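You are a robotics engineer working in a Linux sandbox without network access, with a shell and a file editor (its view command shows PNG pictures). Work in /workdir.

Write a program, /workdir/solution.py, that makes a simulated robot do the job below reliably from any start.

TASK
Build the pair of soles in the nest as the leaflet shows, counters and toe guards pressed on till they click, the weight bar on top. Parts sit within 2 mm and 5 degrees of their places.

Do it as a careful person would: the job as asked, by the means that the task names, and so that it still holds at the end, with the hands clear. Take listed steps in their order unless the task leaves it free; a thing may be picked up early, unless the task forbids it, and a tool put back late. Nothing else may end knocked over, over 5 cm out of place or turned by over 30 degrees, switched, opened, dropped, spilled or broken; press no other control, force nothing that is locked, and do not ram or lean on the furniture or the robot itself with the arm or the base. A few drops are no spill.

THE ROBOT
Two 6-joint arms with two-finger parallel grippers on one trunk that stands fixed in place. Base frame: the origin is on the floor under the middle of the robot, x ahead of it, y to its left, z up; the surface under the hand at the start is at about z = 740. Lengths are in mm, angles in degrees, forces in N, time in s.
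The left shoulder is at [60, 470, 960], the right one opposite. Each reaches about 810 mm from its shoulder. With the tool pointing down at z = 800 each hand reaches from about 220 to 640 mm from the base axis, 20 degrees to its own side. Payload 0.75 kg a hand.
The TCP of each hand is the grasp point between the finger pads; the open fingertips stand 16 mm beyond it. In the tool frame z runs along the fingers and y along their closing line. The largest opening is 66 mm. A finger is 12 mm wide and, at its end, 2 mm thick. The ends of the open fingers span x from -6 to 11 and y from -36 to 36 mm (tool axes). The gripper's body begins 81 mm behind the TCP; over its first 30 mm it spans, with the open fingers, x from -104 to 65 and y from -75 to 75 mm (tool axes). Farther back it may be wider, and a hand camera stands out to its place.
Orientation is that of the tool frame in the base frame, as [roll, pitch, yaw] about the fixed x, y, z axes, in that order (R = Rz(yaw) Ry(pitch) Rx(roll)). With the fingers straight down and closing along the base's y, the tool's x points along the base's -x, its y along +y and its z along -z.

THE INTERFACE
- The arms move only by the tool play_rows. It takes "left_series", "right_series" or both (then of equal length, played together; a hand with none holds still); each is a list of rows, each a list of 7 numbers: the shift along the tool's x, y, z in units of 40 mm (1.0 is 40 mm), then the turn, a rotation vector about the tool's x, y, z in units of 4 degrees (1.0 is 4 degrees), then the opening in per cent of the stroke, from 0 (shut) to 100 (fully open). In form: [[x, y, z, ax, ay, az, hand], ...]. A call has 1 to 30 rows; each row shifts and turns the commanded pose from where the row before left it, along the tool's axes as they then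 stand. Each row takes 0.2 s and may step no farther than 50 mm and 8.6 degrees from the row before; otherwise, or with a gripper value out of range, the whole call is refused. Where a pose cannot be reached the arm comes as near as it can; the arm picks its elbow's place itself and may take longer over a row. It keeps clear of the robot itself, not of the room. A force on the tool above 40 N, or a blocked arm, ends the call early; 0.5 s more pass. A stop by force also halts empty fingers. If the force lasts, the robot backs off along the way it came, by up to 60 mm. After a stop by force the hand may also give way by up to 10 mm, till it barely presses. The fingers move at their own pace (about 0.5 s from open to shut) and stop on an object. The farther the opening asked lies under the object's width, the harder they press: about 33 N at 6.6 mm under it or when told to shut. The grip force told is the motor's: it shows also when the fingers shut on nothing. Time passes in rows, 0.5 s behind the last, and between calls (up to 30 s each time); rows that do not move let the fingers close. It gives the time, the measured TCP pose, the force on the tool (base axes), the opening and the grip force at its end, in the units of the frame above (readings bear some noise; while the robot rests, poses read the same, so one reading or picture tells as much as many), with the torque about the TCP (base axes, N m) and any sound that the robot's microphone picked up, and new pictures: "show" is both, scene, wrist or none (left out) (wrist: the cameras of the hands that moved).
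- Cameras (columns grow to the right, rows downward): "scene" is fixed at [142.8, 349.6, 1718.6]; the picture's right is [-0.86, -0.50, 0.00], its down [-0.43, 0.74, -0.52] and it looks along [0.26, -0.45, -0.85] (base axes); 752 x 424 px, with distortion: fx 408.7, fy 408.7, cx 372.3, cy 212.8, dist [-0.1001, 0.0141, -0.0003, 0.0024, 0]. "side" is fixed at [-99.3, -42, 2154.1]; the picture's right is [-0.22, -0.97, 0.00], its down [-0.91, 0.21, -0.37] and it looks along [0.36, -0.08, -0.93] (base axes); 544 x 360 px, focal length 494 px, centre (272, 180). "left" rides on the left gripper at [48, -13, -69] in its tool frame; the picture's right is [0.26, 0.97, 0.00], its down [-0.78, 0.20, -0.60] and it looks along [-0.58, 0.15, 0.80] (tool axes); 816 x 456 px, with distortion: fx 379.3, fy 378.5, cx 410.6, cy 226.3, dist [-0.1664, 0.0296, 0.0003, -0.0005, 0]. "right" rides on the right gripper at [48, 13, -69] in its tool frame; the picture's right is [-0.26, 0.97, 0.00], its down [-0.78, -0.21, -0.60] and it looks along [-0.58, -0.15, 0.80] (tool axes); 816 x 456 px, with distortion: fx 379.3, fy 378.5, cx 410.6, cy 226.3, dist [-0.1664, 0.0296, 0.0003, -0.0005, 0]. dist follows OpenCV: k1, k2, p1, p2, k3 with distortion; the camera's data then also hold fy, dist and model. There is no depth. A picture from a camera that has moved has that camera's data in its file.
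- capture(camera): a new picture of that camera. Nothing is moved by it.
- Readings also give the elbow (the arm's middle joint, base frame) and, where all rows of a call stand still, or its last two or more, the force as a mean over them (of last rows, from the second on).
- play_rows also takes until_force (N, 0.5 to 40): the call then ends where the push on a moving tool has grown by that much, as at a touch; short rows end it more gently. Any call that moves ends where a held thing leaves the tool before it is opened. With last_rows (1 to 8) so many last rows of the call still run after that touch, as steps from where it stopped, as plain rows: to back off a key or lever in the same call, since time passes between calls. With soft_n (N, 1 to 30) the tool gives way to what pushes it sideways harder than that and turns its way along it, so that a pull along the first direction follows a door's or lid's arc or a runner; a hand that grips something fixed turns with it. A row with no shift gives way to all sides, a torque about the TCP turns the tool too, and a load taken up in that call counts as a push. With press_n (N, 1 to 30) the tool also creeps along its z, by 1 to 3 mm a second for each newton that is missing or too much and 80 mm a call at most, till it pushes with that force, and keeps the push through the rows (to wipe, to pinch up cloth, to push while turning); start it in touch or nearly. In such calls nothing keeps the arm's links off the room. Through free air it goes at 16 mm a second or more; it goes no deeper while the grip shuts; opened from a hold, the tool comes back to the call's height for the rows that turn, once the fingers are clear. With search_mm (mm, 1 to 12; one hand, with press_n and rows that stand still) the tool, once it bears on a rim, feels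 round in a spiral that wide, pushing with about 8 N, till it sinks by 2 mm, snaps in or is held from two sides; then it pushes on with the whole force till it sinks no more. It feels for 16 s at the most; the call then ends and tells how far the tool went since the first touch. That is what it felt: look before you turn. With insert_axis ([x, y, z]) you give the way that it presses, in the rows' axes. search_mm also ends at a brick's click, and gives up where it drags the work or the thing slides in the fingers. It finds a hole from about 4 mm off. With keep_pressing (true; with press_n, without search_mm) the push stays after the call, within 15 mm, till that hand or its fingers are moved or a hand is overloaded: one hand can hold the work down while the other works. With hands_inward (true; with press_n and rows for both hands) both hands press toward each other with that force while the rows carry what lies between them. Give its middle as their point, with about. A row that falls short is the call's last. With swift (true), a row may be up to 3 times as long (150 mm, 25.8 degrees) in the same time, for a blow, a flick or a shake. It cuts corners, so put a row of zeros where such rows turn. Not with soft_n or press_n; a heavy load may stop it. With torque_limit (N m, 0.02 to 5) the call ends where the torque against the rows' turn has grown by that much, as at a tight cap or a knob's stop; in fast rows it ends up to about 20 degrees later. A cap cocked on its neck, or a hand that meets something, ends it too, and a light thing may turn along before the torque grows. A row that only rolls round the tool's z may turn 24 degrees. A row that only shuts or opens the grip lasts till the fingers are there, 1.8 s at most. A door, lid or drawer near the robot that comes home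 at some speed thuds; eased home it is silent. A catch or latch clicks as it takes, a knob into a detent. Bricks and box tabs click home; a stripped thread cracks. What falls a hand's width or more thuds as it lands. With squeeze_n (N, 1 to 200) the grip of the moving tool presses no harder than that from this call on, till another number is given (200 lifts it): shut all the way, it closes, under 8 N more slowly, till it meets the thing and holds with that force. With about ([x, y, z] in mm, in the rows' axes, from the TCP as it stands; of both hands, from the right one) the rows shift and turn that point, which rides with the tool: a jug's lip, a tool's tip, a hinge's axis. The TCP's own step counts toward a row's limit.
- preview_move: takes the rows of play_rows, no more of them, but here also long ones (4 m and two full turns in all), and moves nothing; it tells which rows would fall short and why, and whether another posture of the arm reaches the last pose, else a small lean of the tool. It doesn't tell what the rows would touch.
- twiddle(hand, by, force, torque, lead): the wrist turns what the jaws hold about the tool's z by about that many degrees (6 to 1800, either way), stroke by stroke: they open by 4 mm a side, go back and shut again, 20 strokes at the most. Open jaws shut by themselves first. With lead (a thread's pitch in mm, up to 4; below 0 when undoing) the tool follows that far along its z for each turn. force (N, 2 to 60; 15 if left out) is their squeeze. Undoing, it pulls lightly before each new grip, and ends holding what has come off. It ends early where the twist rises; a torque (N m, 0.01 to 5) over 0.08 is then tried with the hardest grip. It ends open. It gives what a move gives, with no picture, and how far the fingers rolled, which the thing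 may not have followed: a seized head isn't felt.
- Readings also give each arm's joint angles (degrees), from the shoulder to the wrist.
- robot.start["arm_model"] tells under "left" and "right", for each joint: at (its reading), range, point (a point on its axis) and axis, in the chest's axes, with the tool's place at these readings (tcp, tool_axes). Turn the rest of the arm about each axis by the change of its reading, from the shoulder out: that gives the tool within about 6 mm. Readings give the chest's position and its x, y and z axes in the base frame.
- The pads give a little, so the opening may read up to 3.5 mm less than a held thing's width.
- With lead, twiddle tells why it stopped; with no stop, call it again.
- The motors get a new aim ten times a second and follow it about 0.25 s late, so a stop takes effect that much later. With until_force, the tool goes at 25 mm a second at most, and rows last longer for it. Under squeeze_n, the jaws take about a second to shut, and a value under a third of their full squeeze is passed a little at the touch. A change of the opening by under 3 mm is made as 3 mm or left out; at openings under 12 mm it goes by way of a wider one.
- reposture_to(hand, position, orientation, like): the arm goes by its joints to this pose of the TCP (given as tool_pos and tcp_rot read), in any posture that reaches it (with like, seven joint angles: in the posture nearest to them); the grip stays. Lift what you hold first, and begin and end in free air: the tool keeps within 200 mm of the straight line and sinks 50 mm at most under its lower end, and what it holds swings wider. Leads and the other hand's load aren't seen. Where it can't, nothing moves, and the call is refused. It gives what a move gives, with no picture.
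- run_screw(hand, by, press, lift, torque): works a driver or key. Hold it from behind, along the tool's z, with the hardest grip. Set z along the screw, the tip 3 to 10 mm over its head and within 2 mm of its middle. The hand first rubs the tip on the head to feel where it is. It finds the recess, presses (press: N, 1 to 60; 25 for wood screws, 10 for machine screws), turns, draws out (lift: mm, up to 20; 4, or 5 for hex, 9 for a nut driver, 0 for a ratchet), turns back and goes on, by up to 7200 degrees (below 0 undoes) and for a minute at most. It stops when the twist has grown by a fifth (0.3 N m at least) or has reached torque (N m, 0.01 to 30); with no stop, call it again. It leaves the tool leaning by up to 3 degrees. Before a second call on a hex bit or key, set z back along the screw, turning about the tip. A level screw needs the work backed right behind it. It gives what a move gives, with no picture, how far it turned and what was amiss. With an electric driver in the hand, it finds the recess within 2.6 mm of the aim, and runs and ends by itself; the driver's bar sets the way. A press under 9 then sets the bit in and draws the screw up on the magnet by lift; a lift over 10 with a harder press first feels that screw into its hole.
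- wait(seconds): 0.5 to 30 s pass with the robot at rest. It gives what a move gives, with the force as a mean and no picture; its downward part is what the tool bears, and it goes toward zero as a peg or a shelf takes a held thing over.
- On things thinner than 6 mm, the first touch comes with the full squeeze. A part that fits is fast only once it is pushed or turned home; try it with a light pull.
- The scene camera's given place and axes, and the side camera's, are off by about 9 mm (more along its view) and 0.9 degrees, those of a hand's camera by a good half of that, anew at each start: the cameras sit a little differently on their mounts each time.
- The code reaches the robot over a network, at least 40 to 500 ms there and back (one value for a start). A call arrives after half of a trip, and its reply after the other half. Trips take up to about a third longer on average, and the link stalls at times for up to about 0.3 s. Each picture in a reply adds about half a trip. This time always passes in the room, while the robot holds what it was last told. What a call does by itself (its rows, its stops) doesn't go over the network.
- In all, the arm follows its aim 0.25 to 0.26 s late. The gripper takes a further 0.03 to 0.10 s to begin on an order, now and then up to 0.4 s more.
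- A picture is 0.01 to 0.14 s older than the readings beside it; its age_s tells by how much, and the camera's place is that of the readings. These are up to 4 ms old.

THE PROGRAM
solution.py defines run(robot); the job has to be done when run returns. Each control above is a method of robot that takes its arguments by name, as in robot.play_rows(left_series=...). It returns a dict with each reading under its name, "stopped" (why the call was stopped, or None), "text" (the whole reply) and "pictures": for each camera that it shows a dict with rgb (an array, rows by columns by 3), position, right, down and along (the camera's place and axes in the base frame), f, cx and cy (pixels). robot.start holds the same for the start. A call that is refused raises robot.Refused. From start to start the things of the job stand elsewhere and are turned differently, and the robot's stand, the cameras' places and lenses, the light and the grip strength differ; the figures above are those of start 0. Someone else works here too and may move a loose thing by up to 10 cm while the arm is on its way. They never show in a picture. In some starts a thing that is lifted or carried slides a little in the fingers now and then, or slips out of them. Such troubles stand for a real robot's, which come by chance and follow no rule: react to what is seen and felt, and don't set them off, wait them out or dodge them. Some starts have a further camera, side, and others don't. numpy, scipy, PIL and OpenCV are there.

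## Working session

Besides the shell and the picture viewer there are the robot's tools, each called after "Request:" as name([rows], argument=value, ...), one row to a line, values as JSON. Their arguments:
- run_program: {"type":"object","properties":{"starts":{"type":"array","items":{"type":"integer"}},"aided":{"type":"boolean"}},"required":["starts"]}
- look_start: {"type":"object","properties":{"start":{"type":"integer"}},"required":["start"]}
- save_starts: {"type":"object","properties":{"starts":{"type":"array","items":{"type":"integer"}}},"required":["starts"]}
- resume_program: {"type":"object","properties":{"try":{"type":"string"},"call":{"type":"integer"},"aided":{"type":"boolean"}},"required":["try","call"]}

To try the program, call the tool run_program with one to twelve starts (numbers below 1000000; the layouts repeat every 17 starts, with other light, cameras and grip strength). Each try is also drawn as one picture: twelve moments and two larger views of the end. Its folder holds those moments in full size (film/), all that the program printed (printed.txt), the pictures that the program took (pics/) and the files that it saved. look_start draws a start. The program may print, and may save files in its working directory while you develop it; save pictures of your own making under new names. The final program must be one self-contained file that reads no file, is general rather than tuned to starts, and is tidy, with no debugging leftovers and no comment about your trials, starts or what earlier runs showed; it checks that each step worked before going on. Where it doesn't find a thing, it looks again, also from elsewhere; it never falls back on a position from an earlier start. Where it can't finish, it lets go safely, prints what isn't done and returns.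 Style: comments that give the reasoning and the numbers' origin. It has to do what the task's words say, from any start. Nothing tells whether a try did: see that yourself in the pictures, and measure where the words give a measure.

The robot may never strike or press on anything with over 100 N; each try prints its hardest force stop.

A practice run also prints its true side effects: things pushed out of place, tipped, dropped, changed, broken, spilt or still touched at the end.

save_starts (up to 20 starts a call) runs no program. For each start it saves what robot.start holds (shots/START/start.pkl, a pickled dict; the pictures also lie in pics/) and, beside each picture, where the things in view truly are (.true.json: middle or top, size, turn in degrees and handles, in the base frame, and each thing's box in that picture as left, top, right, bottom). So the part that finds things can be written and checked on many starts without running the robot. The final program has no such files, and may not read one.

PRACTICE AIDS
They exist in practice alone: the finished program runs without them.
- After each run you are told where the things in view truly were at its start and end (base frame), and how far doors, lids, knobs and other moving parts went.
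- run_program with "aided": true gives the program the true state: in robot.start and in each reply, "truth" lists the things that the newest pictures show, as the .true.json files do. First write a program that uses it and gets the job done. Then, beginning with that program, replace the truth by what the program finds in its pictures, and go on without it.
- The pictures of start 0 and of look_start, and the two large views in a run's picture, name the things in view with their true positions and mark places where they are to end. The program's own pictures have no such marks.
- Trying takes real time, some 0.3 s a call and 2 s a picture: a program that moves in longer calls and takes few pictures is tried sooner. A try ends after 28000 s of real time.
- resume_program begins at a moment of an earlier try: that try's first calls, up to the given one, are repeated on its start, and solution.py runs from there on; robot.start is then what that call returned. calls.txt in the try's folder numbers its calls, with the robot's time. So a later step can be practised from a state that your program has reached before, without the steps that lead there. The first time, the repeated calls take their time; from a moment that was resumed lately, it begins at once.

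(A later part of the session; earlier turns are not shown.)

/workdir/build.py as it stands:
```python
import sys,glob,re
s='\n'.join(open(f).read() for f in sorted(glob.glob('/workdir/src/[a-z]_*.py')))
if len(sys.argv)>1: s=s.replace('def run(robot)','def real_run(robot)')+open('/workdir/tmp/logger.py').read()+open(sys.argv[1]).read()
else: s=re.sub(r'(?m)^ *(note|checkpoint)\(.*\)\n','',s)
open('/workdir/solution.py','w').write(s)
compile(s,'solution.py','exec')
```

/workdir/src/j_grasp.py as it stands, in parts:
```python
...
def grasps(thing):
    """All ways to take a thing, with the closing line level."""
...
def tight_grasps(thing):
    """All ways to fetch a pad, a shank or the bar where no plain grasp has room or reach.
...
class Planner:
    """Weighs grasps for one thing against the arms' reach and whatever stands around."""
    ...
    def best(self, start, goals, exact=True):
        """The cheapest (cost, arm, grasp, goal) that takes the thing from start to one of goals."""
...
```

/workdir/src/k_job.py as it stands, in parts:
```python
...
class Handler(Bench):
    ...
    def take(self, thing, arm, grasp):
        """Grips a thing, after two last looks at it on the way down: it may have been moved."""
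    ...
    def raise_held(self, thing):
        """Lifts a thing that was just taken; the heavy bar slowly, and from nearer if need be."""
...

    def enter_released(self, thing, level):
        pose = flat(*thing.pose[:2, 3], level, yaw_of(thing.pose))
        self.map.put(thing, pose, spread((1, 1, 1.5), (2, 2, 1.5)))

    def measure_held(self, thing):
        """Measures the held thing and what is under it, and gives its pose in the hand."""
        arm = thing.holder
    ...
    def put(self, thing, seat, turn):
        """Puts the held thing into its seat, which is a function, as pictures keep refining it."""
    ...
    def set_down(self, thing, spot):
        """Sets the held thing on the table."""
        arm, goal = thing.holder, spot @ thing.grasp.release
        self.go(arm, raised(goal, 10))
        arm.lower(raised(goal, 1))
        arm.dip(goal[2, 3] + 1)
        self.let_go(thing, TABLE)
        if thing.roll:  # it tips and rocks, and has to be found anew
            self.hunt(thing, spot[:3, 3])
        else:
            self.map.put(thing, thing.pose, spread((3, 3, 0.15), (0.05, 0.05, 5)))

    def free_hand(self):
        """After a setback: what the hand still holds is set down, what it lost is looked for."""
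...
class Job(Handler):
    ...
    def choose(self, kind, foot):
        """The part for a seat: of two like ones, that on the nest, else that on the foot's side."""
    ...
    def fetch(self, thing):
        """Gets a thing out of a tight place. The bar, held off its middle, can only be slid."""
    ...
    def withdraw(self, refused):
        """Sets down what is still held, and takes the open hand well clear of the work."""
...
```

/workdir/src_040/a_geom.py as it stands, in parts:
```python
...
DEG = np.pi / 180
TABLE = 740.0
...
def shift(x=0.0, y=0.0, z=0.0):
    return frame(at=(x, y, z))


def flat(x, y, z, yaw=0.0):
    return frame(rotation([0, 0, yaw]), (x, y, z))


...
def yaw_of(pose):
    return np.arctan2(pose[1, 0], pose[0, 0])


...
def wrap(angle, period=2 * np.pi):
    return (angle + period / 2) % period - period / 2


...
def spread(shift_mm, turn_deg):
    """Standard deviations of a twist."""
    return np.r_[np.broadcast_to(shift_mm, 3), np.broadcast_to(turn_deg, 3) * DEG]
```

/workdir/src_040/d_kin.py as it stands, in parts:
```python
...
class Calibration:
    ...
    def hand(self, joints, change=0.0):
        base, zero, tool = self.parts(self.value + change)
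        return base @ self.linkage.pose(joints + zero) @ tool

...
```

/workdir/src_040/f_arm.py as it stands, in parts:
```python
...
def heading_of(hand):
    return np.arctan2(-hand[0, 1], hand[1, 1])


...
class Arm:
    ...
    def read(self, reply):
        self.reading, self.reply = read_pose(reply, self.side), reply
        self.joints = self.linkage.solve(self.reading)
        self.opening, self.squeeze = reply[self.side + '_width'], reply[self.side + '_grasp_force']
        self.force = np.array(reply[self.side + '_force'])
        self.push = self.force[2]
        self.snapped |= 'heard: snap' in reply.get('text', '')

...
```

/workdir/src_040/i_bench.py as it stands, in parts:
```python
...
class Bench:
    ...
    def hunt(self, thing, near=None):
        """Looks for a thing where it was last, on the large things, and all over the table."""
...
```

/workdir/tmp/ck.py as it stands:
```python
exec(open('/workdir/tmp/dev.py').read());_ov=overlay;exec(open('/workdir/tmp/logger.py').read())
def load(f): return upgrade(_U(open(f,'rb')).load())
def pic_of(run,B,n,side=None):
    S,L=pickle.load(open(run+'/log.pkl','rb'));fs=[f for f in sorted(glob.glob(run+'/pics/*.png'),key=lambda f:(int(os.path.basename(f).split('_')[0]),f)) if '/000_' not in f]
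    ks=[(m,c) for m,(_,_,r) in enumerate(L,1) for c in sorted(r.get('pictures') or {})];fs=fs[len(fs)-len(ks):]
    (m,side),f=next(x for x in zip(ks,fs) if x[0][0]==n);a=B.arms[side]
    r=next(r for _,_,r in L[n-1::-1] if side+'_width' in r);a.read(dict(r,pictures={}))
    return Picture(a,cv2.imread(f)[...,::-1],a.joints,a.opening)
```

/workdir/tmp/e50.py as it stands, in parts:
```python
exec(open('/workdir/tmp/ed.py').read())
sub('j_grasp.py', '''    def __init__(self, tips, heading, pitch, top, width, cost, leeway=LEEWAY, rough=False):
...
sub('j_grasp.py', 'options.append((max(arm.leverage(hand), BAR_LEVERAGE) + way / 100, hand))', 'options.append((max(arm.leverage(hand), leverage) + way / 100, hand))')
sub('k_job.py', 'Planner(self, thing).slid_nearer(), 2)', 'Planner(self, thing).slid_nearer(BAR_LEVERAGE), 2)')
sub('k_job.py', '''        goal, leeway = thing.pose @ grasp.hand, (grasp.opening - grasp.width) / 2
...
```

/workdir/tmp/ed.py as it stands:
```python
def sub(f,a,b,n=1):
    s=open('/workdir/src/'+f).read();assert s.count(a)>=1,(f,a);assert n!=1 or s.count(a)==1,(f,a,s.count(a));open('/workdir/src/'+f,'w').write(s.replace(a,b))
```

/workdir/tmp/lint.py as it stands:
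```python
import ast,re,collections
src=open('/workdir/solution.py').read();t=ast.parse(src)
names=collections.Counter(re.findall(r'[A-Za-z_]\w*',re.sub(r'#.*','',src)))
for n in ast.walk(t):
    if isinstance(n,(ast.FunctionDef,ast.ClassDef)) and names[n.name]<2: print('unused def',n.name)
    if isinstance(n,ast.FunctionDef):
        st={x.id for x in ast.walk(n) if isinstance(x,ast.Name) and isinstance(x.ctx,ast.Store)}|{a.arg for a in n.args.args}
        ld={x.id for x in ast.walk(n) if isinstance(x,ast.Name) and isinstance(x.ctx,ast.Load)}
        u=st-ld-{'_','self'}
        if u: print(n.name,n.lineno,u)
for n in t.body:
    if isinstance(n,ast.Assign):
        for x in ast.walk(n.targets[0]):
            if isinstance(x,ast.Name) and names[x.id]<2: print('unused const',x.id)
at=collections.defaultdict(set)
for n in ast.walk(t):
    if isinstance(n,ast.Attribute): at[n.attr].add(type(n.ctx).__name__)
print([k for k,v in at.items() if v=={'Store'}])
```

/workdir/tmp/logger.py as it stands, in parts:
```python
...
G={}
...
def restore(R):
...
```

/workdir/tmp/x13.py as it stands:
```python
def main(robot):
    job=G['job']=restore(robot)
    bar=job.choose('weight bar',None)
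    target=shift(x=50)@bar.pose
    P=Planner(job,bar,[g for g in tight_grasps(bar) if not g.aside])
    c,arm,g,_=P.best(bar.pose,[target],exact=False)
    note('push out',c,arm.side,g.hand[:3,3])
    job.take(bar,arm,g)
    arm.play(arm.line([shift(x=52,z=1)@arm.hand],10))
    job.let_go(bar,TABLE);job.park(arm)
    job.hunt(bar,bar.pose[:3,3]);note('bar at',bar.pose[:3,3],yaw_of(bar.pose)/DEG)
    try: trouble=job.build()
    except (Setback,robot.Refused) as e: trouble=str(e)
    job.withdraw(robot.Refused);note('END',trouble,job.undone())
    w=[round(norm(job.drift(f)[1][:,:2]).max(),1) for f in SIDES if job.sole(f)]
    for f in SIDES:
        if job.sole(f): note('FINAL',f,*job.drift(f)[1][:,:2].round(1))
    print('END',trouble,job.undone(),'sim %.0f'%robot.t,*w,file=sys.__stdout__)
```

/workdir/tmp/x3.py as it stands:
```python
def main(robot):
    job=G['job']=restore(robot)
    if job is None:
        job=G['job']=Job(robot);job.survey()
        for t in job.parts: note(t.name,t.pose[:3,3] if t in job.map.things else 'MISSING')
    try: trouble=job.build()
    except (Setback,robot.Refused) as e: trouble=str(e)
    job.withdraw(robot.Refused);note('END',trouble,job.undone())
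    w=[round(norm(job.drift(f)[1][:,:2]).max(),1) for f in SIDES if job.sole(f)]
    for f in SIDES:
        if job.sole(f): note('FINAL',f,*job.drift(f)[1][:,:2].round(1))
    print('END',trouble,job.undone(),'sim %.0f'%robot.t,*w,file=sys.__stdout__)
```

```bash
cd /workdir && grep -v servo runs/043_start50/out.txt | cut -c1-190
```

```text
restoring ['/workdir/runs/039_start50/ck/0574_1237.0.pkl'] /workdir/runs/043_start50
 574  1237 push out 18.04 left [ 0.   93.83 21.12]
 576  1247  view (55, 70) [ 0.44 -0.01  0.01  0.   -0.    0.02] [519.26  45.63 739.52]
 577  1249  view (62, 72) [-0.19  0.01  0.01  0.    0.    0.  ] [519.07  45.64 739.53]
 583  1259    dip -2.29 -0.6
 584  1260  grip 21.8 22.0 33.0 [-1.57 -0.14 -1.69] 0.2
 591  1282   hunt weight bar 3 [565.54  42.43 739.81] 0
 591  1282 bar at [565.54  42.43 739.81] -0.07
 591  1282  drift left 1.1 [ 0.5 -0.4] [0.6 0. ] [0.8 0.8] [0.5 1.4] [ 1. -0.] [ 0.3 -0.3] [ 0.5 -1. ] [-0.   0.9] [0.2 0.6]
 591  1282  plan 0.62
 596  1294    dip 0.55 0.7
 597  1294   nudge left heel counter left 0.0 [-13.97 -33.53  39.79] [-0.36 -0.91  0.  ] 29.8 6.16 10.22 [0.37 0.05 0.57]
 598  1296   closed 18.5 18.8 0.2
 602  1306  drift left 0.56 [-0.2 -0.7] [-0.  -0.3] [0.1 0.4] [-0.2  0.4] [ 0.2 -0. ] [-0.2 -0.2] [-0.1 -0.7] [-0.6 -0.2] [-0.4  0.3]
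 602  1306  drift right 1.08 [0. 0.] [-0.1  0.3] [-0.3 -0.3] [-0.3  0. ] [-0.4  1.4] [-0.7  1. ] [-0.2  0.3] [-0.3 -0.3] [-1.2 -0.3]
 602  1306  plan 0.71
 607  1320    dip -0.82 -0.3
 608  1320   nudge right toe guard right -20.0 [  5.39 -33.68  32.44] [ 0.51 -0.71  0.  ] 30.0 7.11 11.48 [-0.09 -0.38 -0.82]
 609  1322   closed 21.22 21.0 0.4
 613  1332  drift right 0.74 [ 0.6 -0.2] [0.4 0.1] [ 0.2 -0.5] [0.2 0. ] [0. 1.] [-0.1  0.6] [ 0.2 -0.1] [ 0.2 -0.2] [-0.5 -0.5]
 613  1332 weight bar None [565.41  42.24 739.66] cost 23.71 left -42.0
 615  1344  view (35, 42) [ 0.49  0.01 -0.    0.    0.   -0.11] [565.9   42.25 739.66]
 616  1346  view (23, 23) [ 0.1  -0.   -0.    0.    0.    0.37] [566.    42.25 739.65]
 618  1349    dip -0.72 -0.2
 619  1350  grip 21.8 22.0 32.7 [-1.38  0.44 -1.72] 0.5
 619  1350   slide [-58.14 159.75   2.  ] 617.94 488.18
 622  1362  held (15, 16) [-0.16  0.   -0.25 -0.46  0.44  0.18] 21.8 [-0.08 -0.12  0.09  0.03 -0.02  0.01]
 636  1383  held (15, 16) [-0.08 -0.   -0.06 -0.03  0.08 -0.07] 21.8 [ 0.08  0.25 -0.32  0.03 -0.02  0.  ]
 638  1385  held (16, 16) [ 0.06 -0.   -0.03  0.15  0.09  0.11] 21.8 [ 0.24 -0.06 -0.02  0.07  0.    0.06]
 639  1386    dip 2.44 -2.2
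 640  1388    dip -0.29 -4.4
 641  1390  held (15, 17) [ 0.05  0.   -0.13 -0.33  0.22 -0.01] 21.8 [ 0.24 -0.07  0.05  0.    0.01  0.01]
 641  1390   down [0.59 1.48] -1.8 [ 0.12  0.21  0.61 -0.39  0.07 -0.2 ]
 641  1390   let go [0.59 1.48] [ 0.12  0.21  0.61 -0.39  0.07 -0.2 ]
 645  1402   after (202, 211) [0.44 0.03] [ 0.23 -0.11 -0.43 -0.12 -1.05  0.09] [369.43  44.96 769.56]
 645  1402 RESULT weight bar None True
 646  1406 END None []
 646  1406 FINAL left [-0.7 -0.6] [-0.3 -0.3] [-0.2  0.4] [-0.5  0.5] [-0.  -0.1] [-0.5 -0.3] [-0.6 -0.8] [-1.  -0.4] [-0.3  0.2]
 646  1406 FINAL right [0.3 0.1] [-0.6  0.6] [-0.2 -0.3] [-0.2  0.2] [-0.4  1.3] [-0.6  1. ] [-0.1  0.1] [-0.3 -0.3] [-0.8 -0.1]
cpu 7.134709363000001 sim 1406.1
```

View /workdir/runs/043_start50/film.png

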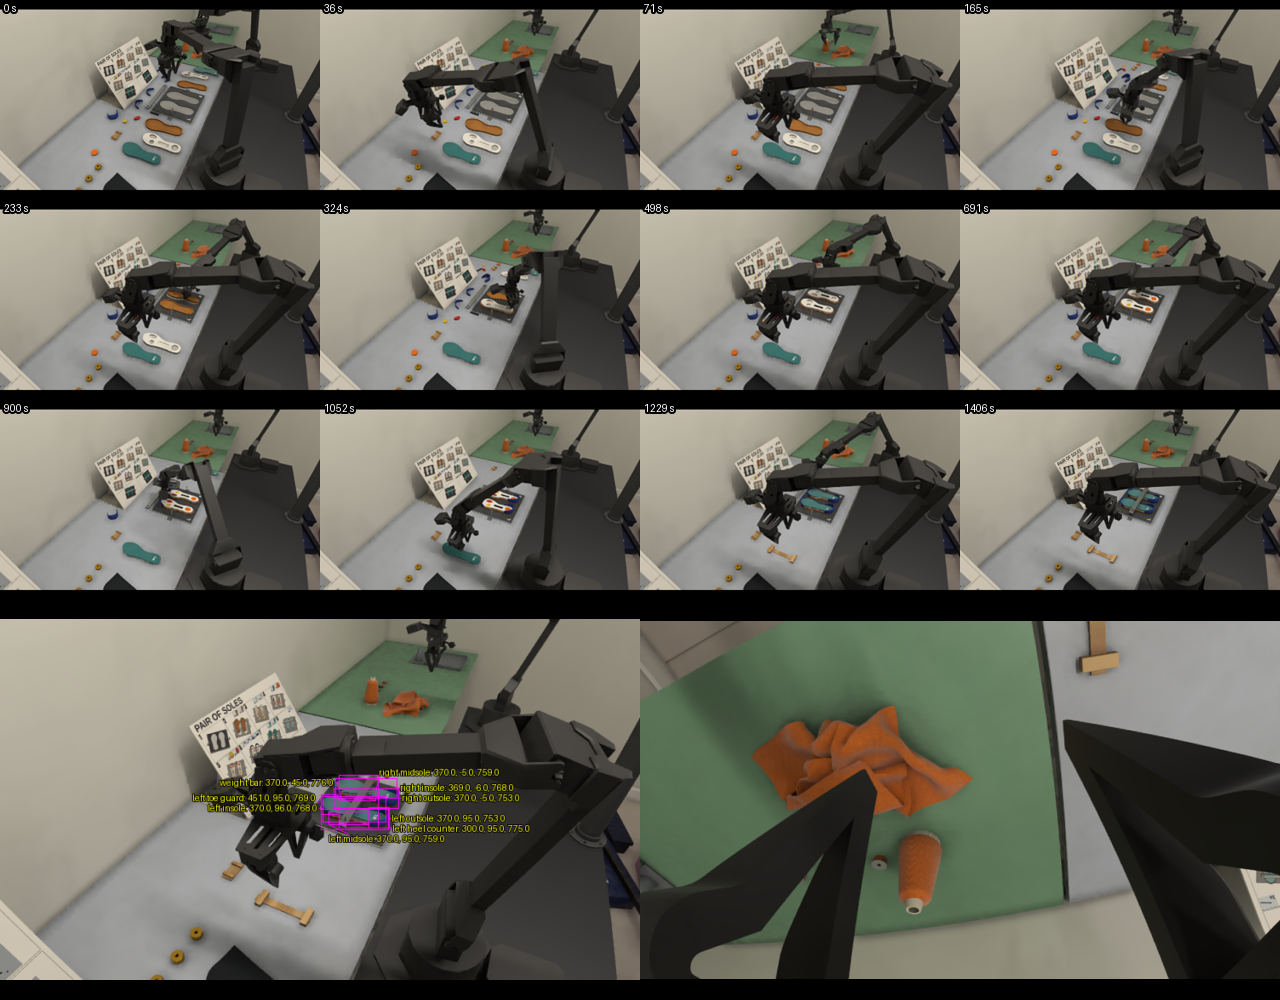

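```bash
cd /workdir && sed -i 's/shift(x=50)@bar.pose/shift(x=55)@bar.pose/; s/shift(x=52,z=1)/shift(x=68,z=1)/' tmp/x13.py && cat > tmp/q2.py <<'EOF'
exec(open('/workdir/tmp/ck.py').read())
def note(*a,**k): pass
J=load('runs/039_start50/ck/0574_1237.0.pkl');bar=J.choose('weight bar',None)
for dx in (50,55,60,65,70,75):
    t=shift(x=dx)@bar.pose
    r=[]
    for w in (grasps(bar),[g for g in tight_grasps(bar) if not g.aside],tight_grasps(bar)):
        c,arm,g,_=Planner(J,bar,w).best(t,[t],exact=False);r+=[round(c,1),arm and (arm.side,g.aside,g.hand[:2,3].round())]
    print(dx,*r)
EOF
python build.py tmp/x13.py; python tmp/q2.py
```

```text
50 53.9 ('left', 0, array([0., 5.])) 22.2 ('left', np.float64(0.0), array([ 0., 94.])) 19.1 ('left', np.float64(-18.5), array([-18.,  95.]))
55 inf None 26.3 ('left', np.float64(0.0), array([ 0., 92.])) 20.5 ('left', np.float64(-18.5), array([-18.,  95.]))
60 inf None 28.7 ('left', np.float64(0.0), array([ 0., 95.])) 22.0 ('left', np.float64(-18.5), array([-18.,  95.]))
65 inf None 30.7 ('left', np.float64(0.0), array([ 0., 99.])) 24.1 ('left', np.float64(-18.5), array([-18.,  94.]))
70 inf None 33.2 ('left', np.float64(0.0), array([ 0., 94.])) 25.7 ('left', np.float64(-18.5), array([-18.,  94.]))
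75 inf None 53.6 ('left', np.float64(0.0), array([ 0., 97.])) 29.8 ('left', np.float64(-18.5), array([-18.,  92.]))
```

Request:
resume_program(try="039_start50", call=574)

```text
start 50: the program ran to its end; ended at 1462 s after 100 calls; force stops 0; side effects: none; picture: runs/044_start50/film.png
truly, at the start (base frame, mm): left outsole middle [374.0, 259.0, 745.0], turned -85.0 degrees; left midsole middle [338.0, 358.0, 747.0], turned -89.0 degrees; heel cushion middle [585.0, 540.0, 744.0], turned 62.0 degrees; ball pad middle [528.0, 263.0, 744.0], turned 144.0 degrees; side pad middle [573.0, 313.0, 744.0], turned 68.0 degrees; shank middle [462.0, 187.0, 742.0], turned -90.0 degrees; left insole middle [394.0, 448.0, 752.0], turned -89.0 degrees; right outsole middle [363.0, -157.0, 745.0], turned -83.0 degrees; right midsole middle [385.0, -278.0, 747.0], turned -85.0 degrees; heel cushion middle [553.0, -392.0, 744.0], turned 158.0 degrees; ball pad middle [619.0, -265.0, 744.0], turned 63.0 degrees; side pad middle [648.0, -323.0, 744.0], turned -171.0 degrees; shank middle [651.0, -253.0, 742.0], turned -17.0 degrees; right insole middle [324.0, -375.0, 752.0], turned -91.0 degrees; weight bar middle [520.0, 45.0, 746.0], turned -90.0 degrees; left heel counter middle [660.0, 304.0, 757.0], turned -141.0 degrees
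truly, at the end (base frame, mm): left outsole middle [370.0, 95.0, 753.0], turned -90.0 degrees; left midsole middle [370.0, 95.0, 759.0], turned -90.0 degrees; left insole middle [370.0, 96.0, 768.0], turned -90.0 degrees; right outsole middle [370.0, -5.0, 753.0], turned -90.0 degrees; right midsole middle [370.0, -5.0, 759.0], turned -90.0 degrees; right insole middle [369.0, -6.0, 768.0], turned -90.0 degrees; weight bar middle [370.0, 45.0, 776.0], turned -90.0 degrees; left heel counter middle [301.0, 95.0, 775.0], turned -90.0 degrees; left toe guard middle [451.0, 95.0, 769.0], turned -90.0 degrees; right heel counter middle [301.0, -5.0, 775.0], turned -89.0 degrees; right toe guard middle [451.0, -6.0, 769.0], turned -89.0 degrees; insole rest middle [392.0, 445.0, 745.0], turned -89.0 degrees; insole rest middle [323.0, -373.0, 745.0], turned -92.0 degrees; junior upper middle [352.0, 680.0, 742.0], its own corners [[435.0, 571.0, 742.0], [435.0, 789.0, 742.0], [254.0, 728.0, 742.0], [254.0, 632.0, 742.0]], 100% lying open; lining middle [425.0, -689.0, 761.0], its own corners [[377.0, -644.0, 741.0], [372.0, -820.0, 741.0], [402.0, -656.0, 786.0], [491.0, -545.0, 741.0]], 25% lying open; thumb nut middle [520.0, 590.0, 747.0], turned 90.0 degrees
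END None [] sim 1462 1.0 1.1
```

```bash
cd /workdir && grep -v servo runs/044_start50/out.txt | cut -c1-190
```

```text
restoring ['/workdir/runs/039_start50/ck/0574_1237.0.pkl'] /workdir/runs/044_start50
 574  1237 push out 20.74 left [ 0.   92.43 20.94]
 576  1247  view (83, 94) [ 0.19 -0.27  0.   -0.   -0.   -0.1 ] [519.01  45.36 739.51]
 577  1249  view (68, 84) [-0.17  0.1   0.    0.   -0.   -0.08] [518.84  45.46 739.51]
 581  1256    dip -0.31 0.1
 582  1257  grip 21.8 22.0 32.7 [-1.44 -0.2  -0.02] 0.1
 590  1284   hunt weight bar 3 [580.79  43.54 739.84] 0
 590  1284 bar at [580.79  43.54 739.84] 178.87
 590  1284  drift left 0.99 [ 0.3 -0.3] [0.5 0. ] [0.7 0.8] [0.4 1.3] [0.9 0. ] [ 0.2 -0.2] [ 0.3 -0.8] [-0.   0.7] [0.  0.5]
 590  1284  plan 0.53
 596  1301    dip 0.71 -0.3
 597  1302    dip -2.41 -0.1
 598  1302   nudge left heel counter left 0.0 [ -2.01 -35.79  37.24] [-0.1  -0.87 -0.01] 29.8 4.74 8.92 [-0.61  1.48 -2.41]
 599  1304   closed 16.1 17.8 0.5
 603  1314  drift left 0.58 [-0.2 -0.5] [ 0.1 -0.3] [0.3 0.4] [-0.   0.5] [ 0.4 -0. ] [-0.1 -0.2] [-0.  -0.8] [-0.4 -0.3] [-0.2  0.4]
 603  1314  drift right 1.11 [0.1 0.1] [-0.   0.4] [-0.2 -0.3] [-0.2 -0. ] [-0.4  1.5] [-0.6  1.1] [-0.2  0.5] [-0.3 -0.4] [-1.  -0.2]
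 603  1314  plan 0.72
 609  1332    dip 1.83 0.3
 610  1333    dip -0.79 1.0
 611  1333   nudge right toe guard right -20.0 [  5.39 -33.68  32.44] [ 0.51 -0.71 -0.  ] 30.0 5.85 10.19 [-0.93  0.13 -0.79]
 612  1334   closed 18.63 19.0 0.3
 616  1345  drift right 0.68 [ 0.5 -0.3] [ 0.4 -0.1] [ 0.2 -0.7] [ 0.2 -0.1] [-0.   0.8] [-0.1  0.4] [ 0.2 -0.2] [ 0.1 -0.4] [-0.5 -0.7]
 616  1345 weight bar None [580.48  43.21 739.67] cost inf None None
 616  1345  fetch weight bar [580.48  43.21 739.67] left 25.0 -18.5 [ 18.5  -93.83  21.12] 90.0 -28.0
 618  1356  view (79, 82) [-0.56  0.16 -0.01  0.01 -0.   -0.1 ] [581.04  43.04 739.66]
 619  1358  view (62, 69) [ 0.49 -0.76  0.    0.   -0.   -0.06] [580.57  43.81 739.66]
 625  1369  grip 21.8 22.0 32.6 [ 0.25  0.29 -1.43] -0.4
 628  1376 weight bar None [505.96 191.62 740.  ] cost 2.78 left 20.0
 630  1384  view (98, 103) [-0.68  1.62 -2.57 -1.83 -0.79  0.54] [506.62 189.99 737.43]
 631  1387  view (76, 92) [-0.02  0.2   0.02  0.2  -0.32 -0.12] [506.64 189.78 737.44]
 634  1392    dip -1.03 1.4
 635  1393  grip 21.8 22.0 33.2 [-0.72 -0.26 -0.34] 1.3
 635  1393   slide [ 0. 60.  2.] 510.62 484.88
 637  1401  held (46, 49) [ 0.22  0.   -0.12 -0.63  0.56 -0.14] 21.8 [0.16 0.17 0.14 0.01 0.05 0.02]
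 642  1408  held (46, 49) [-0.05  0.   -0.08  0.2   0.18 -0.02] 21.8 [-0.19  0.21  0.11 -0.    0.03  0.06]
 648  1416  held (45, 49) [-0.01 -0.   -0.09  0.05  0.19  0.01] 21.8 [-0.09  0.1  -0.08  0.05  0.06  0.01]
 652  1421  held (47, 49) [-0.03  0.   -0.07 -0.08  0.14 -0.07] 21.8 [-0.19  0.11  0.05  0.05  0.07  0.03]
 653  1423    dip 2.24 -2.7
 654  1424    dip 1.24 -2.6
 655  1425    dip 1.05 -3.6
 656  1426    dip 0.95 -3.6
 657  1428    dip 0.95 -0.7
 658  1430  held (46, 49) [-0.03  0.   -0.05 -0.42  0.1  -0.23] 21.8 [ 0.02  0.05 -0.01 -0.    0.07  0.03]
 664  1438  held (47, 49) [-0.02 -0.   -0.04 -0.07  0.07 -0.04] 21.8 [-0.22 -0.01  0.1   0.04  0.03  0.03]
 665  1440    dip 1.27 -3.7
 666  1442    dip 1.3 -3.5
 667  1443    dip 0.69 -2.7
 668  1444    dip 0.05 -3.9
 669  1446  held (46, 49) [ 0.01  0.   -0.03  0.37  0.06  0.09] 21.8 [0.09 0.07 0.19 0.03 0.04 0.07]
 669  1446   down [1.23 3.31] -3.7 [ 0.16  0.78  2.03  0.55  0.46 -0.34]
 669  1446   let go [1.23 3.31] [ 0.16  0.78  2.03  0.55  0.46 -0.34]
 673  1458   after (219, 224) [0.45 0.64] [ 0.36  0.13 -0.29 -0.22 -2.37 -0.02] [368.88  44.84 769.66]
 673  1458 RESULT weight bar None True
 674  1462 END None []
 674  1462 FINAL left [ 0.2 -0.4] [ 0.4 -0. ] [0.5 0.7] [0.2 1. ] [0.6 0.1] [ 0.1 -0.1] [ 0.3 -0.5] [-0.3  0.4] [-0.2  0.7]
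 674  1462 FINAL right [ 0.3 -0.1] [0.2 0.2] [ 0.1 -0.4] [0.  0.2] [-0.2  1.1] [-0.3  0.7] [-0.  -0.1] [ 0.  -0.2] [-0.6 -0.3]
cpu 8.337301901 sim 1462.2
```

```bash
cd /workdir && cat > tmp/e51.py <<'EOF'
exec(open('/workdir/tmp/ed.py').read())
sub('k_job.py', '''    def enter_released(self, thing, level):
        pose = flat(*thing.pose[:2, 3], level, yaw_of(thing.pose))
        self.map.put(thing, pose, spread((1, 1, 1.5), (2, 2, 1.5)))
''', '''    def enter_released(self, thing, level):
        """Enters a thing as let go: on the table it lies flat, in a seat it may have stuck."""
        pose = flat(*thing.pose[:2, 3], level, yaw_of(thing.pose))
        doubt = ((3, 3, 0.15), (0.05, 0.05, 5)) if level == TABLE else ((1, 1, 1.5), (2, 2, 1.5))
        self.map.put(thing, pose, spread(*doubt))
''')
sub('k_job.py', '''            self.hunt(thing, spot[:3, 3])
        else:
            self.map.put(thing, thing.pose, spread((3, 3, 0.15), (0.05, 0.05, 5)))
''', '''            self.hunt(thing, spot[:3, 3])
''')
EOF
python tmp/e51.py; grep -n "def put" -A22 src/e_map.py; cat > tmp/x14.py <<'EOF'
def main(robot):
    job=G['job']=restore(robot)
    plain=tight_grasps
    def attempt(t,keep):
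        globals()['tight_grasps']=lambda th:[g for g in plain(th) if keep(g)]
        try:
            job.free_hand();job.fetch(t);p=t.pose
            note('entered',t.name,p[:3,3],yaw_of(p)/DEG)
            job.hunt(t,p[:3,3]);note('FOUND',t.name,t in job.map.things and (t.pose[:3,3],yaw_of(t.pose)/DEG))
        except Setback as e: note('SETBACK',e)
        globals()['tight_grasps']=plain
    S=job.choose('shank','left');H=job.choose('heel cushion','left');B=job.choose('ball pad','left');Y=job.choose('side pad','left')
    slant=lambda g:abs(wrap(heading_of(g.hand),np.pi))/DEG
    attempt(S,lambda g:g.aside and slant(g)>35 and g.cost>13)
    attempt(B,lambda g:g.aside and slant(g)>25 and g.cost>11)
    attempt(H,lambda g:g.aside and abs(g.hand[2,0])>.55)
    attempt(Y,lambda g:g.aside)
    # lay the side pad tight beside the leaflet, then fetch it
    for target in [flat(678,147,TABLE),flat(675,155,TABLE),flat(670,165,TABLE)]:
        P=Planner(job,Y,[g for g in plain(Y) if not g.aside]);c,arm,g,_=P.best(Y.pose,[target],exact=False)
        note('lay',target[:2,3],c)
        if arm is not None:
            try:
                job.take(Y,arm,g);job.raise_held(Y);job.set_down(Y,target);job.hunt(Y,target[:3,3])
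                note('laid',Y.pose[:3,3],Planner(job,Y).best(Y.pose,[Y.pose],exact=False)[0])
                attempt(Y,lambda g:True)
            except Setback as e: note('SETBACK',e)
            break
    job.withdraw(robot.Refused)
EOF
python build.py tmp/x14.py
```

```text
73:    def put(self, thing, value, deviation, holder=None):
74-        if thing not in self.things:
75-            self.things.append(thing)
76-        thing.value, thing.holder = value, holder
77-        thing.lie(thing.roll)
78-        self.reset(thing, deviation * thing.freedom)
79-
80-    def forget(self, thing):
81-        thing.value, thing.holder = thing.pose, None
82-        thing.lie(0)
83-        if thing in self.things:
84-            self.things.remove(thing)
85-        self.reset(thing, spread(1, 1))
86-
87-    def hand(self, picture):
88-        return self.calibrations[picture.side].hand(picture.joints) @ from_twist(picture.wobble)
89-
90-    def camera(self, picture):
91-        return self.hand(picture) @ picture.mount
92-
93-    def cameras(self, pictures):
94-        return [self.camera(picture) for picture in pictures]
95-
```

Request:
resume_program(try="039_start49", call=159)

```text
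start 49: the program ran to its end; ended at 744 s after 85 calls; force stops 0; side effects: none; picture: runs/045_start49/film.png
truly, at the start (base frame, mm): left outsole middle [360.0, 116.0, 745.0], turned -94.0 degrees; left midsole middle [293.0, 215.0, 747.0], turned -90.0 degrees; heel cushion middle [480.0, 339.0, 744.0], turned -153.0 degrees; ball pad middle [551.0, 341.0, 744.0], turned 47.0 degrees; side pad middle [610.0, 213.0, 744.0], turned -52.0 degrees; shank middle [442.0, 74.0, 750.0], turned -149.0 degrees; left insole middle [285.0, 328.0, 752.0], turned -82.0 degrees; right outsole middle [298.0, -316.0, 745.0], turned -102.0 degrees; right midsole middle [298.0, -428.0, 747.0], turned -88.0 degrees; heel cushion middle [593.0, -364.0, 744.0], turned -48.0 degrees; ball pad middle [586.0, -519.0, 744.0], turned 43.0 degrees; side pad middle [621.0, -463.0, 744.0], turned -105.0 degrees; shank middle [409.0, -191.0, 754.0], turned 66.0 degrees; right insole middle [276.0, -518.0, 752.0], turned -90.0 degrees; weight bar middle [470.0, -105.0, 746.0], turned -90.0 degrees; left heel counter middle [533.0, 167.0, 757.0], turned -172.0 degrees
truly, at the end (base frame, mm): left outsole middle [320.0, -55.0, 753.0], turned -90.0 degrees; left midsole middle [320.0, -55.0, 759.0], turned -90.0 degrees; heel cushion middle [472.0, 371.0, 744.0], turned -154.0 degrees; ball pad middle [523.0, 318.0, 744.0], turned 23.0 degrees; side pad middle [442.0, 189.0, 744.0], turned -51.0 degrees; shank middle [436.0, 269.0, 742.0], turned 140.0 degrees; left insole middle [285.0, 328.0, 752.0], turned -82.0 degrees; right outsole middle [320.0, -156.0, 753.0], turned -90.0 degrees; right midsole middle [320.0, -156.0, 759.0], turned -90.0 degrees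; heel cushion middle [593.0, -364.0, 744.0], turned -48.0 degrees; ball pad middle [586.0, -519.0, 744.0], turned 43.0 degrees; side pad middle [621.0, -463.0, 744.0], turned -105.0 degrees; shank middle [421.0, -282.0, 742.0], turned 45.0 degrees; right insole middle [276.0, -518.0, 752.0], turned -90.0 degrees; weight bar middle [470.0, -105.0, 746.0], turned -90.0 degrees; left heel counter middle [533.0, 167.0, 757.0], turned -172.0 degrees
```

```bash
cd /workdir && grep -v -E 'servo' runs/045_start49/out.txt | cut -c1-190
```

```text
restoring ['/workdir/runs/039_start49/ck/0159_488.5.pkl'] /workdir/runs/045_start49
 159   488  fetch shank [399.32 280.79 739.87] left 13.2 -15.83 [-17.96 -11.97  18.44] -40.0 -20.0
 161   498  view (70, 70) [-0.33 -0.27  0.02  0.    0.   -0.03] [399.58 280.45 739.89]
 162   501  view (57, 65) [ 0.44 -0.27  0.02  0.   -0.01 -0.4 ] [399.86 280.89 739.91]
 165   507    dip 0.62 0.4
 166   509    dip 0.52 1.0
 167   513  grip 13.3 14.0 13.4 [-0.52  0.44 -0.48] 4.5
 172   523 entered shank [431.39 271.14 740.  ] 90.22
 175   534   hunt shank 3 [436.78 269.81 740.19] 0
 175   534 FOUND shank (array([436.78, 269.81, 740.19]), np.float64(49.97380182892135))
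 175   534  fetch ball pad [551.91 340.94 739.98] left 11.2 -14.0 [ 5.13 11.47 19.94] 150.0 -20.0
 176   546  view (40, 40) [ 0.4  -0.26 -0.    0.   -0.   -0.28] [551.79 341.4  739.98]
 177   549  view (40, 40) [ 0.02 -0.23 -0.01 -0.   -0.    0.1 ] [551.93 341.58 739.97]
 179   555  grip 19.9 21.0 12.7 [-1.57 -0.32 -0.34] 1.3
 184   566 entered ball pad [523.59 316.19 740.  ] 135.06
 187   578   hunt ball pad 3 [524.17 318.78 740.01] 0
 187   578 FOUND ball pad (array([524.17, 318.78, 740.01]), np.float64(113.72206681423917))
 187   578  fetch heel cushion [480.97 339.82 739.85] left 6.06 14.5 [-10.32  10.78  19.98] 30.0 -35.0
 188   585  view (18, 18) [-0.29 -0.17 -0.    0.   -0.    0.  ] [480.68 339.65 739.84]
 189   587  view (40, 40) [ 0.05  0.34 -0.01 -0.01 -0.01  0.  ] [480.73 339.99 739.84]
 193   596  grip 28.3 30.0 15.8 [-0.45  0.31  0.16] -0.6
 197   606    dip -1.1 1.0
 199   609 entered heel cushion [473.35 372.33 740.  ] -0.28
 202   621   hunt heel cushion 3 [473.09 371.58 739.95] 0
 202   621 FOUND heel cushion (array([473.09, 371.58, 739.95]), np.float64(-0.003829771035901732))
 202   621  fetch side pad [609.75 213.97 740.11] left 4.96 19.0 [ 7.3  17.72 20.12] -30.0 -28.0
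 203   626  view (40, 40) [ 0.2   0.37 -0.   -0.   -0.   -0.  ] [609.95 214.34 740.1 ]
 204   629  view (40, 40) [ 0.12 -0.08 -0.01 -0.   -0.   -0.  ] [610.08 214.26 740.09]
 209   641  grip 19.6 21.0 13.0 [-0.65 -0.28  0.24] 0.6
 214   652 entered side pad [529.5   95.69 740.  ] -0.03
 217   664   hunt side pad 3 [530.13  94.88 740.03] 0
 217   664 FOUND side pad (array([530.13,  94.88, 740.03]), np.float64(0.0005815832365535115))
 217   664 lay [678. 147.] inf
 217   664 lay [675. 155.] inf
 217   664 lay [670. 165.] 13.8
 218   671  view (14, 14) [-0.23 -0.19 -0.01  0.   -0.   -0.  ] [529.9   94.69 740.02]
 219   673  view (26, 26) [ 0.38  0.44 -0.01 -0.01  0.   -0.  ] [530.28  95.13 740.01]
 223   681  grip 19.2 21.0 15.3 [-1.32 -0.57  0.31] 2.2
 230   699   hunt side pad 2 [671.67 164.01 739.98] 0
 230   699 laid [671.67 164.01 739.98] 19.79
 230   699  fetch side pad [671.67 164.01 739.98] left 19.36 -19.0 [-19.17  -4.79  19.13] -60.0 -47.0
 231   703  view (26, 26) [ 0.47 -0.12 -0.01  0.   -0.   -0.  ] [672.14 163.89 739.97]
 232   706  view (0, 0) [0. 0. 0. 0. 0. 0.] [672.14 163.89 739.97]
 235   714  grip 19.6 21.0 12.8 [ 0.43 -0.33 -0.57] 0.2
 240   726 entered side pad [442.93 191.29 740.  ] 0.18
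 243   739   hunt side pad 3 [442.95 190.24 739.96] 0
 243   739 FOUND side pad (array([442.95, 190.24, 739.96]), np.float64(-0.0012429792133544111))
cpu 20.907596591 sim 744.2
```

```bash
cd /workdir && python build.py && python tmp/lint.py; awk 'length>100' solution.py | head; wc -l solution.py; python build.py tmp/x3.py
```

```text
[]
2576 solution.py
```

Request:
run_program(starts=[66])

```text
start 66: the program ran to its end; ended at 1371 s after 569 calls; force stops 0; side effects: none; picture: runs/046_start66/film.png
truly, at the start (base frame, mm): left outsole middle [360.0, 116.0, 745.0], turned -94.0 degrees; left midsole middle [293.0, 215.0, 747.0], turned -90.0 degrees; heel cushion middle [480.0, 339.0, 744.0], turned -153.0 degrees; ball pad middle [551.0, 341.0, 744.0], turned 47.0 degrees; side pad middle [609.0, 214.0, 744.0], turned -52.0 degrees; shank middle [442.0, 74.0, 750.0], turned -149.0 degrees; left insole middle [285.0, 328.0, 752.0], turned -82.0 degrees; right outsole middle [298.0, -316.0, 745.0], turned -102.0 degrees; right midsole middle [299.0, -428.0, 747.0], turned -88.0 degrees; heel cushion middle [593.0, -364.0, 744.0], turned -48.0 degrees; ball pad middle [586.0, -519.0, 744.0], turned 43.0 degrees; side pad middle [621.0, -462.0, 744.0], turned -105.0 degrees; shank middle [409.0, -191.0, 754.0], turned 66.0 degrees; right insole middle [276.0, -518.0, 752.0], turned -90.0 degrees; weight bar middle [470.0, -105.0, 746.0], turned -90.0 degrees; left heel counter middle [533.0, 167.0, 757.0], turned -172.0 degrees
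truly, at the end (base frame, mm): left outsole middle [321.0, -55.0, 753.0], turned -90.0 degrees; left midsole middle [320.0, -55.0, 759.0], turned -90.0 degrees; heel cushion middle [251.0, -55.0, 762.0], turned -122.0 degrees; ball pad middle [370.0, -71.0, 762.0], turned -90.0 degrees; side pad middle [361.0, -39.0, 762.0], turned -51.0 degrees; shank middle [306.0, -51.0, 764.0], turned 90.0 degrees; left insole middle [320.0, -54.0, 768.0], turned -90.0 degrees; right outsole middle [320.0, -155.0, 753.0], turned -90.0 degrees; right midsole middle [320.0, -155.0, 759.0], turned -91.0 degrees; heel cushion middle [252.0, -154.0, 762.0], turned 70.0 degrees; ball pad middle [371.0, -140.0, 762.0], turned 89.0 degrees; side pad middle [361.0, -171.0, 762.0], turned -109.0 degrees; shank middle [307.0, -158.0, 764.0], turned 89.0 degrees; right insole middle [319.0, -155.0, 768.0], turned -91.0 degrees; weight bar middle [320.0, -105.0, 776.0], turned -90.0 degrees; left heel counter middle [251.0, -55.0, 775.0], turned -91.0 degrees
END None [] sim 1371 1.4 1.1
```

```bash
cd /workdir && grep -E 'SETBACK|fetch|carry|hunt|stopped|drift|FINAL|END|let go' runs/046_start66/out.txt | cut -c1-190
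```

```text
  34   131  carry shank [ 408.6  -188.7   751.71] right [ 420. -280.  740.] 135.0
  49   194  carry shank [441.46  76.23 747.85] left [400. 280. 740.] 90.0
  72   256   let go [0.6  6.88] [ 0.42  0.09  6.55  0.24 -0.15  0.15]
  91   306   let go [0.45 6.75] [-0.14 -0.21  6.42  0.11  0.18  0.13]
 115   355   let go [0.91 2.42] [-0.01  0.77  2.16  0.39  0.08  0.08]
 138   406   let go [0.45 2.61] [-0.16 -0.39  2.21 -0.09  0.23  0.02]
 158   451   let go [0.47 6.82] [-0.2   0.34  6.62  0.28 -0.37 -0.18]
 181   502   let go [0.33 7.67] [-0.29 -0.07  7.33 -0.44  0.65  0.13]
 201   548   let go [ 0.17 11.76] [-0.15 -0.09 11.62  0.27  0.47 -0.  ]
 217   593   let go [ 0.25 11.88] [ 0.11 -0.23 11.68  0.73  0.25 -0.  ]
 239   640   let go [ 0.22 11.43] [-0.09  0.19 11.32  0.59  0.16 -0.  ]
 260   690   let go [ 0.62 12.32] [-0.6   0.16 12.12 -0.6   0.92  0.  ]
 276   730   let go [ 0.45 11.96] [ 0.11  0.4  11.85  0.49 -0.21  0.1 ]
 298   786   let go [ 0.57 12.27] [ 0.21  0.47 11.88  1.18  1.01 -0.16]
 302   796  carry left toe guard [531.14 -10.02 740.01] left [280.  60. 740.] -90.0
 340   880   let go [1.04 0.2 ] [ 0.79  0.5  -0.18  0.05 -1.1  -0.14]
 366   929   let go [ 0.88 -0.17] [ 0.64  0.58 -0.53 -0.67 -0.58  0.05]
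 389   982   let go [ 0.82 -0.31] [-0.4  -0.27 -0.89 -1.02 -0.23 -0.5 ]
 417  1043   let go [ 1.14 -0.39] [ 0.14  0.91 -0.6  -0.16 -0.5  -0.42]
 448  1105   let go [0.78 2.11] [-0.62 -0.14  0.65  0.2  -0.88 -0.16]
 453  1122  drift left 1.68 [-0.1 -0.6] [-0.4 -0.8] [-0.9 -0.2] [-1.1 -0.2] [-0.5 -0.8] [-0.9 -2.2] [ 0.3 -1.2] [-0.1  0.1] [-0.5 -0.4]
 465  1155  drift left 1.19 [ 0.8 -0.5] [ 0.2 -0.7] [-0.3 -0.3] [-0.4 -0.8] [ 0.1 -0.4] [-0.1 -1.7] [ 0.9 -0.3] [ 0.5 -0.5] [-0.1 -0.4]
 475  1176  drift left 1.12 [ 0.5 -0.4] [ 0.  -0.6] [-0.5 -0.2] [-0.6 -0.7] [-0.2 -0.2] [-0.3 -1.6] [ 0.7 -0.2] [ 0.4 -0.5] [-0.3 -0.3]
 487  1202  drift left 1.06 [0.7 0.6] [0.3 0.4] [-0.2  1. ] [-0.4  1. ] [0.2 0.4] [-0.2 -1. ] [1. 0.] [0.6 1.3] [-0.1  0.7]
 497  1225  drift left 0.83 [ 0.6 -0. ] [ 0.1 -0.2] [-0.4  0.2] [-0.6 -0.3] [-0.1  0.2] [-0.2 -1.2] [0.7 0.3] [0.4 0.1] [-0.3 -0. ]
 527  1277   let go [0.43 0.42] [-0.3   0.12 -0.41  0.35  0.46  0.09]
 531  1288  drift right 1.68 [1.5 0.4] [1.7 0.7] [1.7 0.3] [1.6 1.3] [1.4 0.7] [1.7 0. ] [1.3 0.6] [1.  0.5] [0.8 0.7]
 543  1313  drift right 0.82 [-0.1 -0.3] [0.2 0.1] [ 0.1 -0.2] [0.  1.1] [-0.3 -0.2] [ 0.3 -0.9] [-0.2 -0.6] [-0.6  0.3] [-0.6  0.1]
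 564  1353   let go [1.47 2.49] [ 0.55 -0.34  1.54 -0.43 -0.02  0.4 ]
 569  1371 END None []
 569  1371 FINAL left [ 0.9 -0.2] [ 0.4 -0.8] [-0.3 -0.1] [-0.5 -0.7] [ 0.  -0.1] [-0.1 -1.4] [0.7 0.2] [ 0.2 -0.2] [-0.2 -0.4]
 569  1371 FINAL right [-0.2 -0.6] [ 0.1 -0.3] [ 0.1 -0.6] [-0.   0.5] [-0.3 -0.4] [ 0.2 -1.1] [-0.4 -1. ] [-0.6 -0.3] [-0.5 -0.2]
```

```bash
cd /workdir && python build.py && md5sum solution.py && cp solution.py tmp/solution_047.py && rm -rf src_047 && cp -r src src_047 && diff tmp/solution_040.py solution.py
```

```text
9a3036687c57bad7d4d218a3b341fd6b  solution.py
1808c1808
<     def __init__(self, tips, heading, pitch, top, width, cost, leeway=LEEWAY, rough=False):
---
>     def __init__(self, tips, heading, pitch, top, width, cost, leeway=LEEWAY, rough=False, aside=0):
1814c1814,1815
<         self.hand = hand_pose(tips - np.r_[middle[:2], lowest], heading, pitch)
---
>         self.hand = hand_pose(tips - np.r_[middle[:2], lowest], heading, pitch) @ shift(y=aside)
>         self.aside = aside  # the nearer finger sweeps the thing this far across
1899a1901,1923
> def tight_grasps(thing):
>     """All ways to fetch a pad, a shank or the bar where no plain grasp has room or reach.
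> 
>     It is taken off its middle or aslant, or by a wide open hand that stands to one side of it.
>     """
>     half = thing.shape.outline[:, :2].max(0)
>     width, spine, ways = 2 * half.min(), half - half.min(), []
>     if period_of(thing.kind) < 1:
>         lines = [(0, heading, 0) for heading in range(0, 180, 10)]
>     elif thing.kind == 'weight bar':
>         lines = [(share, 90, 0) for share in np.linspace(-0.8, 0.8, 5)]
>     else:
>         lines = [(share, slant, abs(slant)) for share in np.linspace(-0.8, 0.8, 5)
>                  for slant in range(-40, 41, 10) if not thing.foot]
>     for (share, heading, slant), side in itertools.product(lines, (-1, 0, 1)):
>         tips, leeway = np.r_[share * spine, HOLD[thing.kind][0]], 7 + slant / 3
>         ways += [Grasp(tips, (heading + flip) * DEG, pitch * DEG, thing.shape.height, width,
>                        3 * abs(share) + slant / 5 + 3 * abs(side), STROKE if side else leeway, True,
>                        side * (STROKE - width - leeway) / 2)
>                  for flip in (0, 180) for pitch in PITCHES]
>     return ways
> 
> 
1971c1995
<     def crowding(self, hand, opening):
---
>     def crowding(self, hand, grasp):
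1973c1997,1998
<         fingers, body = apply(hand, finger_points(opening)), apply(hand, BODY)
---
>         openings = np.arange(STROKE, grasp.width, -8) if grasp.aside else [grasp.opening]
>         fingers, body = apply(hand, np.vstack([*map(finger_points, openings)])), apply(hand, BODY)
2005c2030
<             cost += self.crowding(start @ grasp.hand, grasp.opening)
---
>             cost += self.crowding(start @ grasp.hand, grasp)
2007c2032
<                 cost += self.crowding(goals[k] @ grasp.release, grasp.opening)
---
>                 cost += self.crowding(goals[k] @ grasp.release, grasp)
2043,2044c2068,2069
<     def slid_nearer(self):
<         """The hand's pose after the shortest slide over bare table that lets it lift the bar."""
---
>     def slid_nearer(self, leverage):
>         """The hand's pose after the shortest slide over bare table that brings it this near."""
2046c2071
<         options = [(max(arm.leverage(arm.hand), BAR_LEVERAGE), arm.hand)]
---
>         options = [(max(arm.leverage(arm.hand), leverage), arm.hand)]
2056c2081
<                 options.append((max(arm.leverage(hand), BAR_LEVERAGE) + way / 100, hand))
---
>                 options.append((max(arm.leverage(hand), leverage) + way / 100, hand))
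2067c2092
<                 cost += self.crowding(spot @ grasp.release, grasp.opening)
---
>                 cost += self.crowding(spot @ grasp.release, grasp)
2132c2157
<         goal, leeway = thing.pose @ grasp.hand, (grasp.opening - grasp.width) / 2
---
>         goal, leeway = thing.pose @ grasp.hand, (grasp.opening - grasp.width) / 2 - abs(grasp.aside)
2150c2175
<             hand = raised(Planner(self, thing).slid_nearer(), 2)
---
>             hand = raised(Planner(self, thing).slid_nearer(BAR_LEVERAGE), 2)
2162c2187
<         held = from_twist(off) @ inverse(grasp.hand)
---
>         held = from_twist(off) @ shift(y=grasp.aside) @ inverse(grasp.hand)
2165a2191
>         """Enters a thing as let go: on the table it lies flat, in a seat it may have stuck."""
2167c2193,2194
<         self.map.put(thing, pose, spread((1, 1, 1.5), (2, 2, 1.5)))
---
>         doubt = ((3, 3, 0.15), (0.05, 0.05, 5)) if level == TABLE else ((1, 1, 1.5), (2, 2, 1.5))
>         self.map.put(thing, pose, spread(*doubt))
2228,2229c2255,2256
<         else:
<             arm.dip(goal[2, 3])
---
>         else:  # dipped till it bears, the bar would rub the soles off their places
>             arm.dip(goal[2, 3] + 1.5 * (thing.kind == 'weight bar'))
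2308,2309d2334
<         else:
<             self.map.put(thing, thing.pose, spread((3, 3, 0.15), (0.05, 0.05, 5)))
2423a2449,2463
>     def fetch(self, thing):
>         """Gets a thing out of a tight place. The bar, held off its middle, can only be slid."""
>         planner = Planner(self, thing, tight_grasps(thing))
>         cost, arm, grasp, _ = planner.best(thing.pose, [thing.pose], exact=False)
>         if cost == np.inf:
>             self.hunt(thing, thing.pose[:3, 3])
>             raise Setback(f'no arm can take the {thing.name}')
>         self.take(thing, arm, grasp)
>         if thing.kind == 'weight bar':
>             arm.play(arm.line([planner.slid_nearer(BAR_LEVERAGE - 100)], 10))
>             self.let_go(thing, TABLE)
>         else:
>             self.raise_held(thing)
>             self.set_down(thing, planner.spot_for_held())
> 
2427,2428c2467,2468
<             self.hunt(thing, thing.pose[:3, 3])
<             raise Setback(f'no arm can take the {thing.name}')
---
>             self.fetch(thing)
>             return
2468c2508
<         for _ in range(5):
---
>         for _ in range(6):
2470c2510
<             if norm(drift[:, :2]).max() < 1.4:
---
>             if norm(drift[:, :2]).max() < 1.2:
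```

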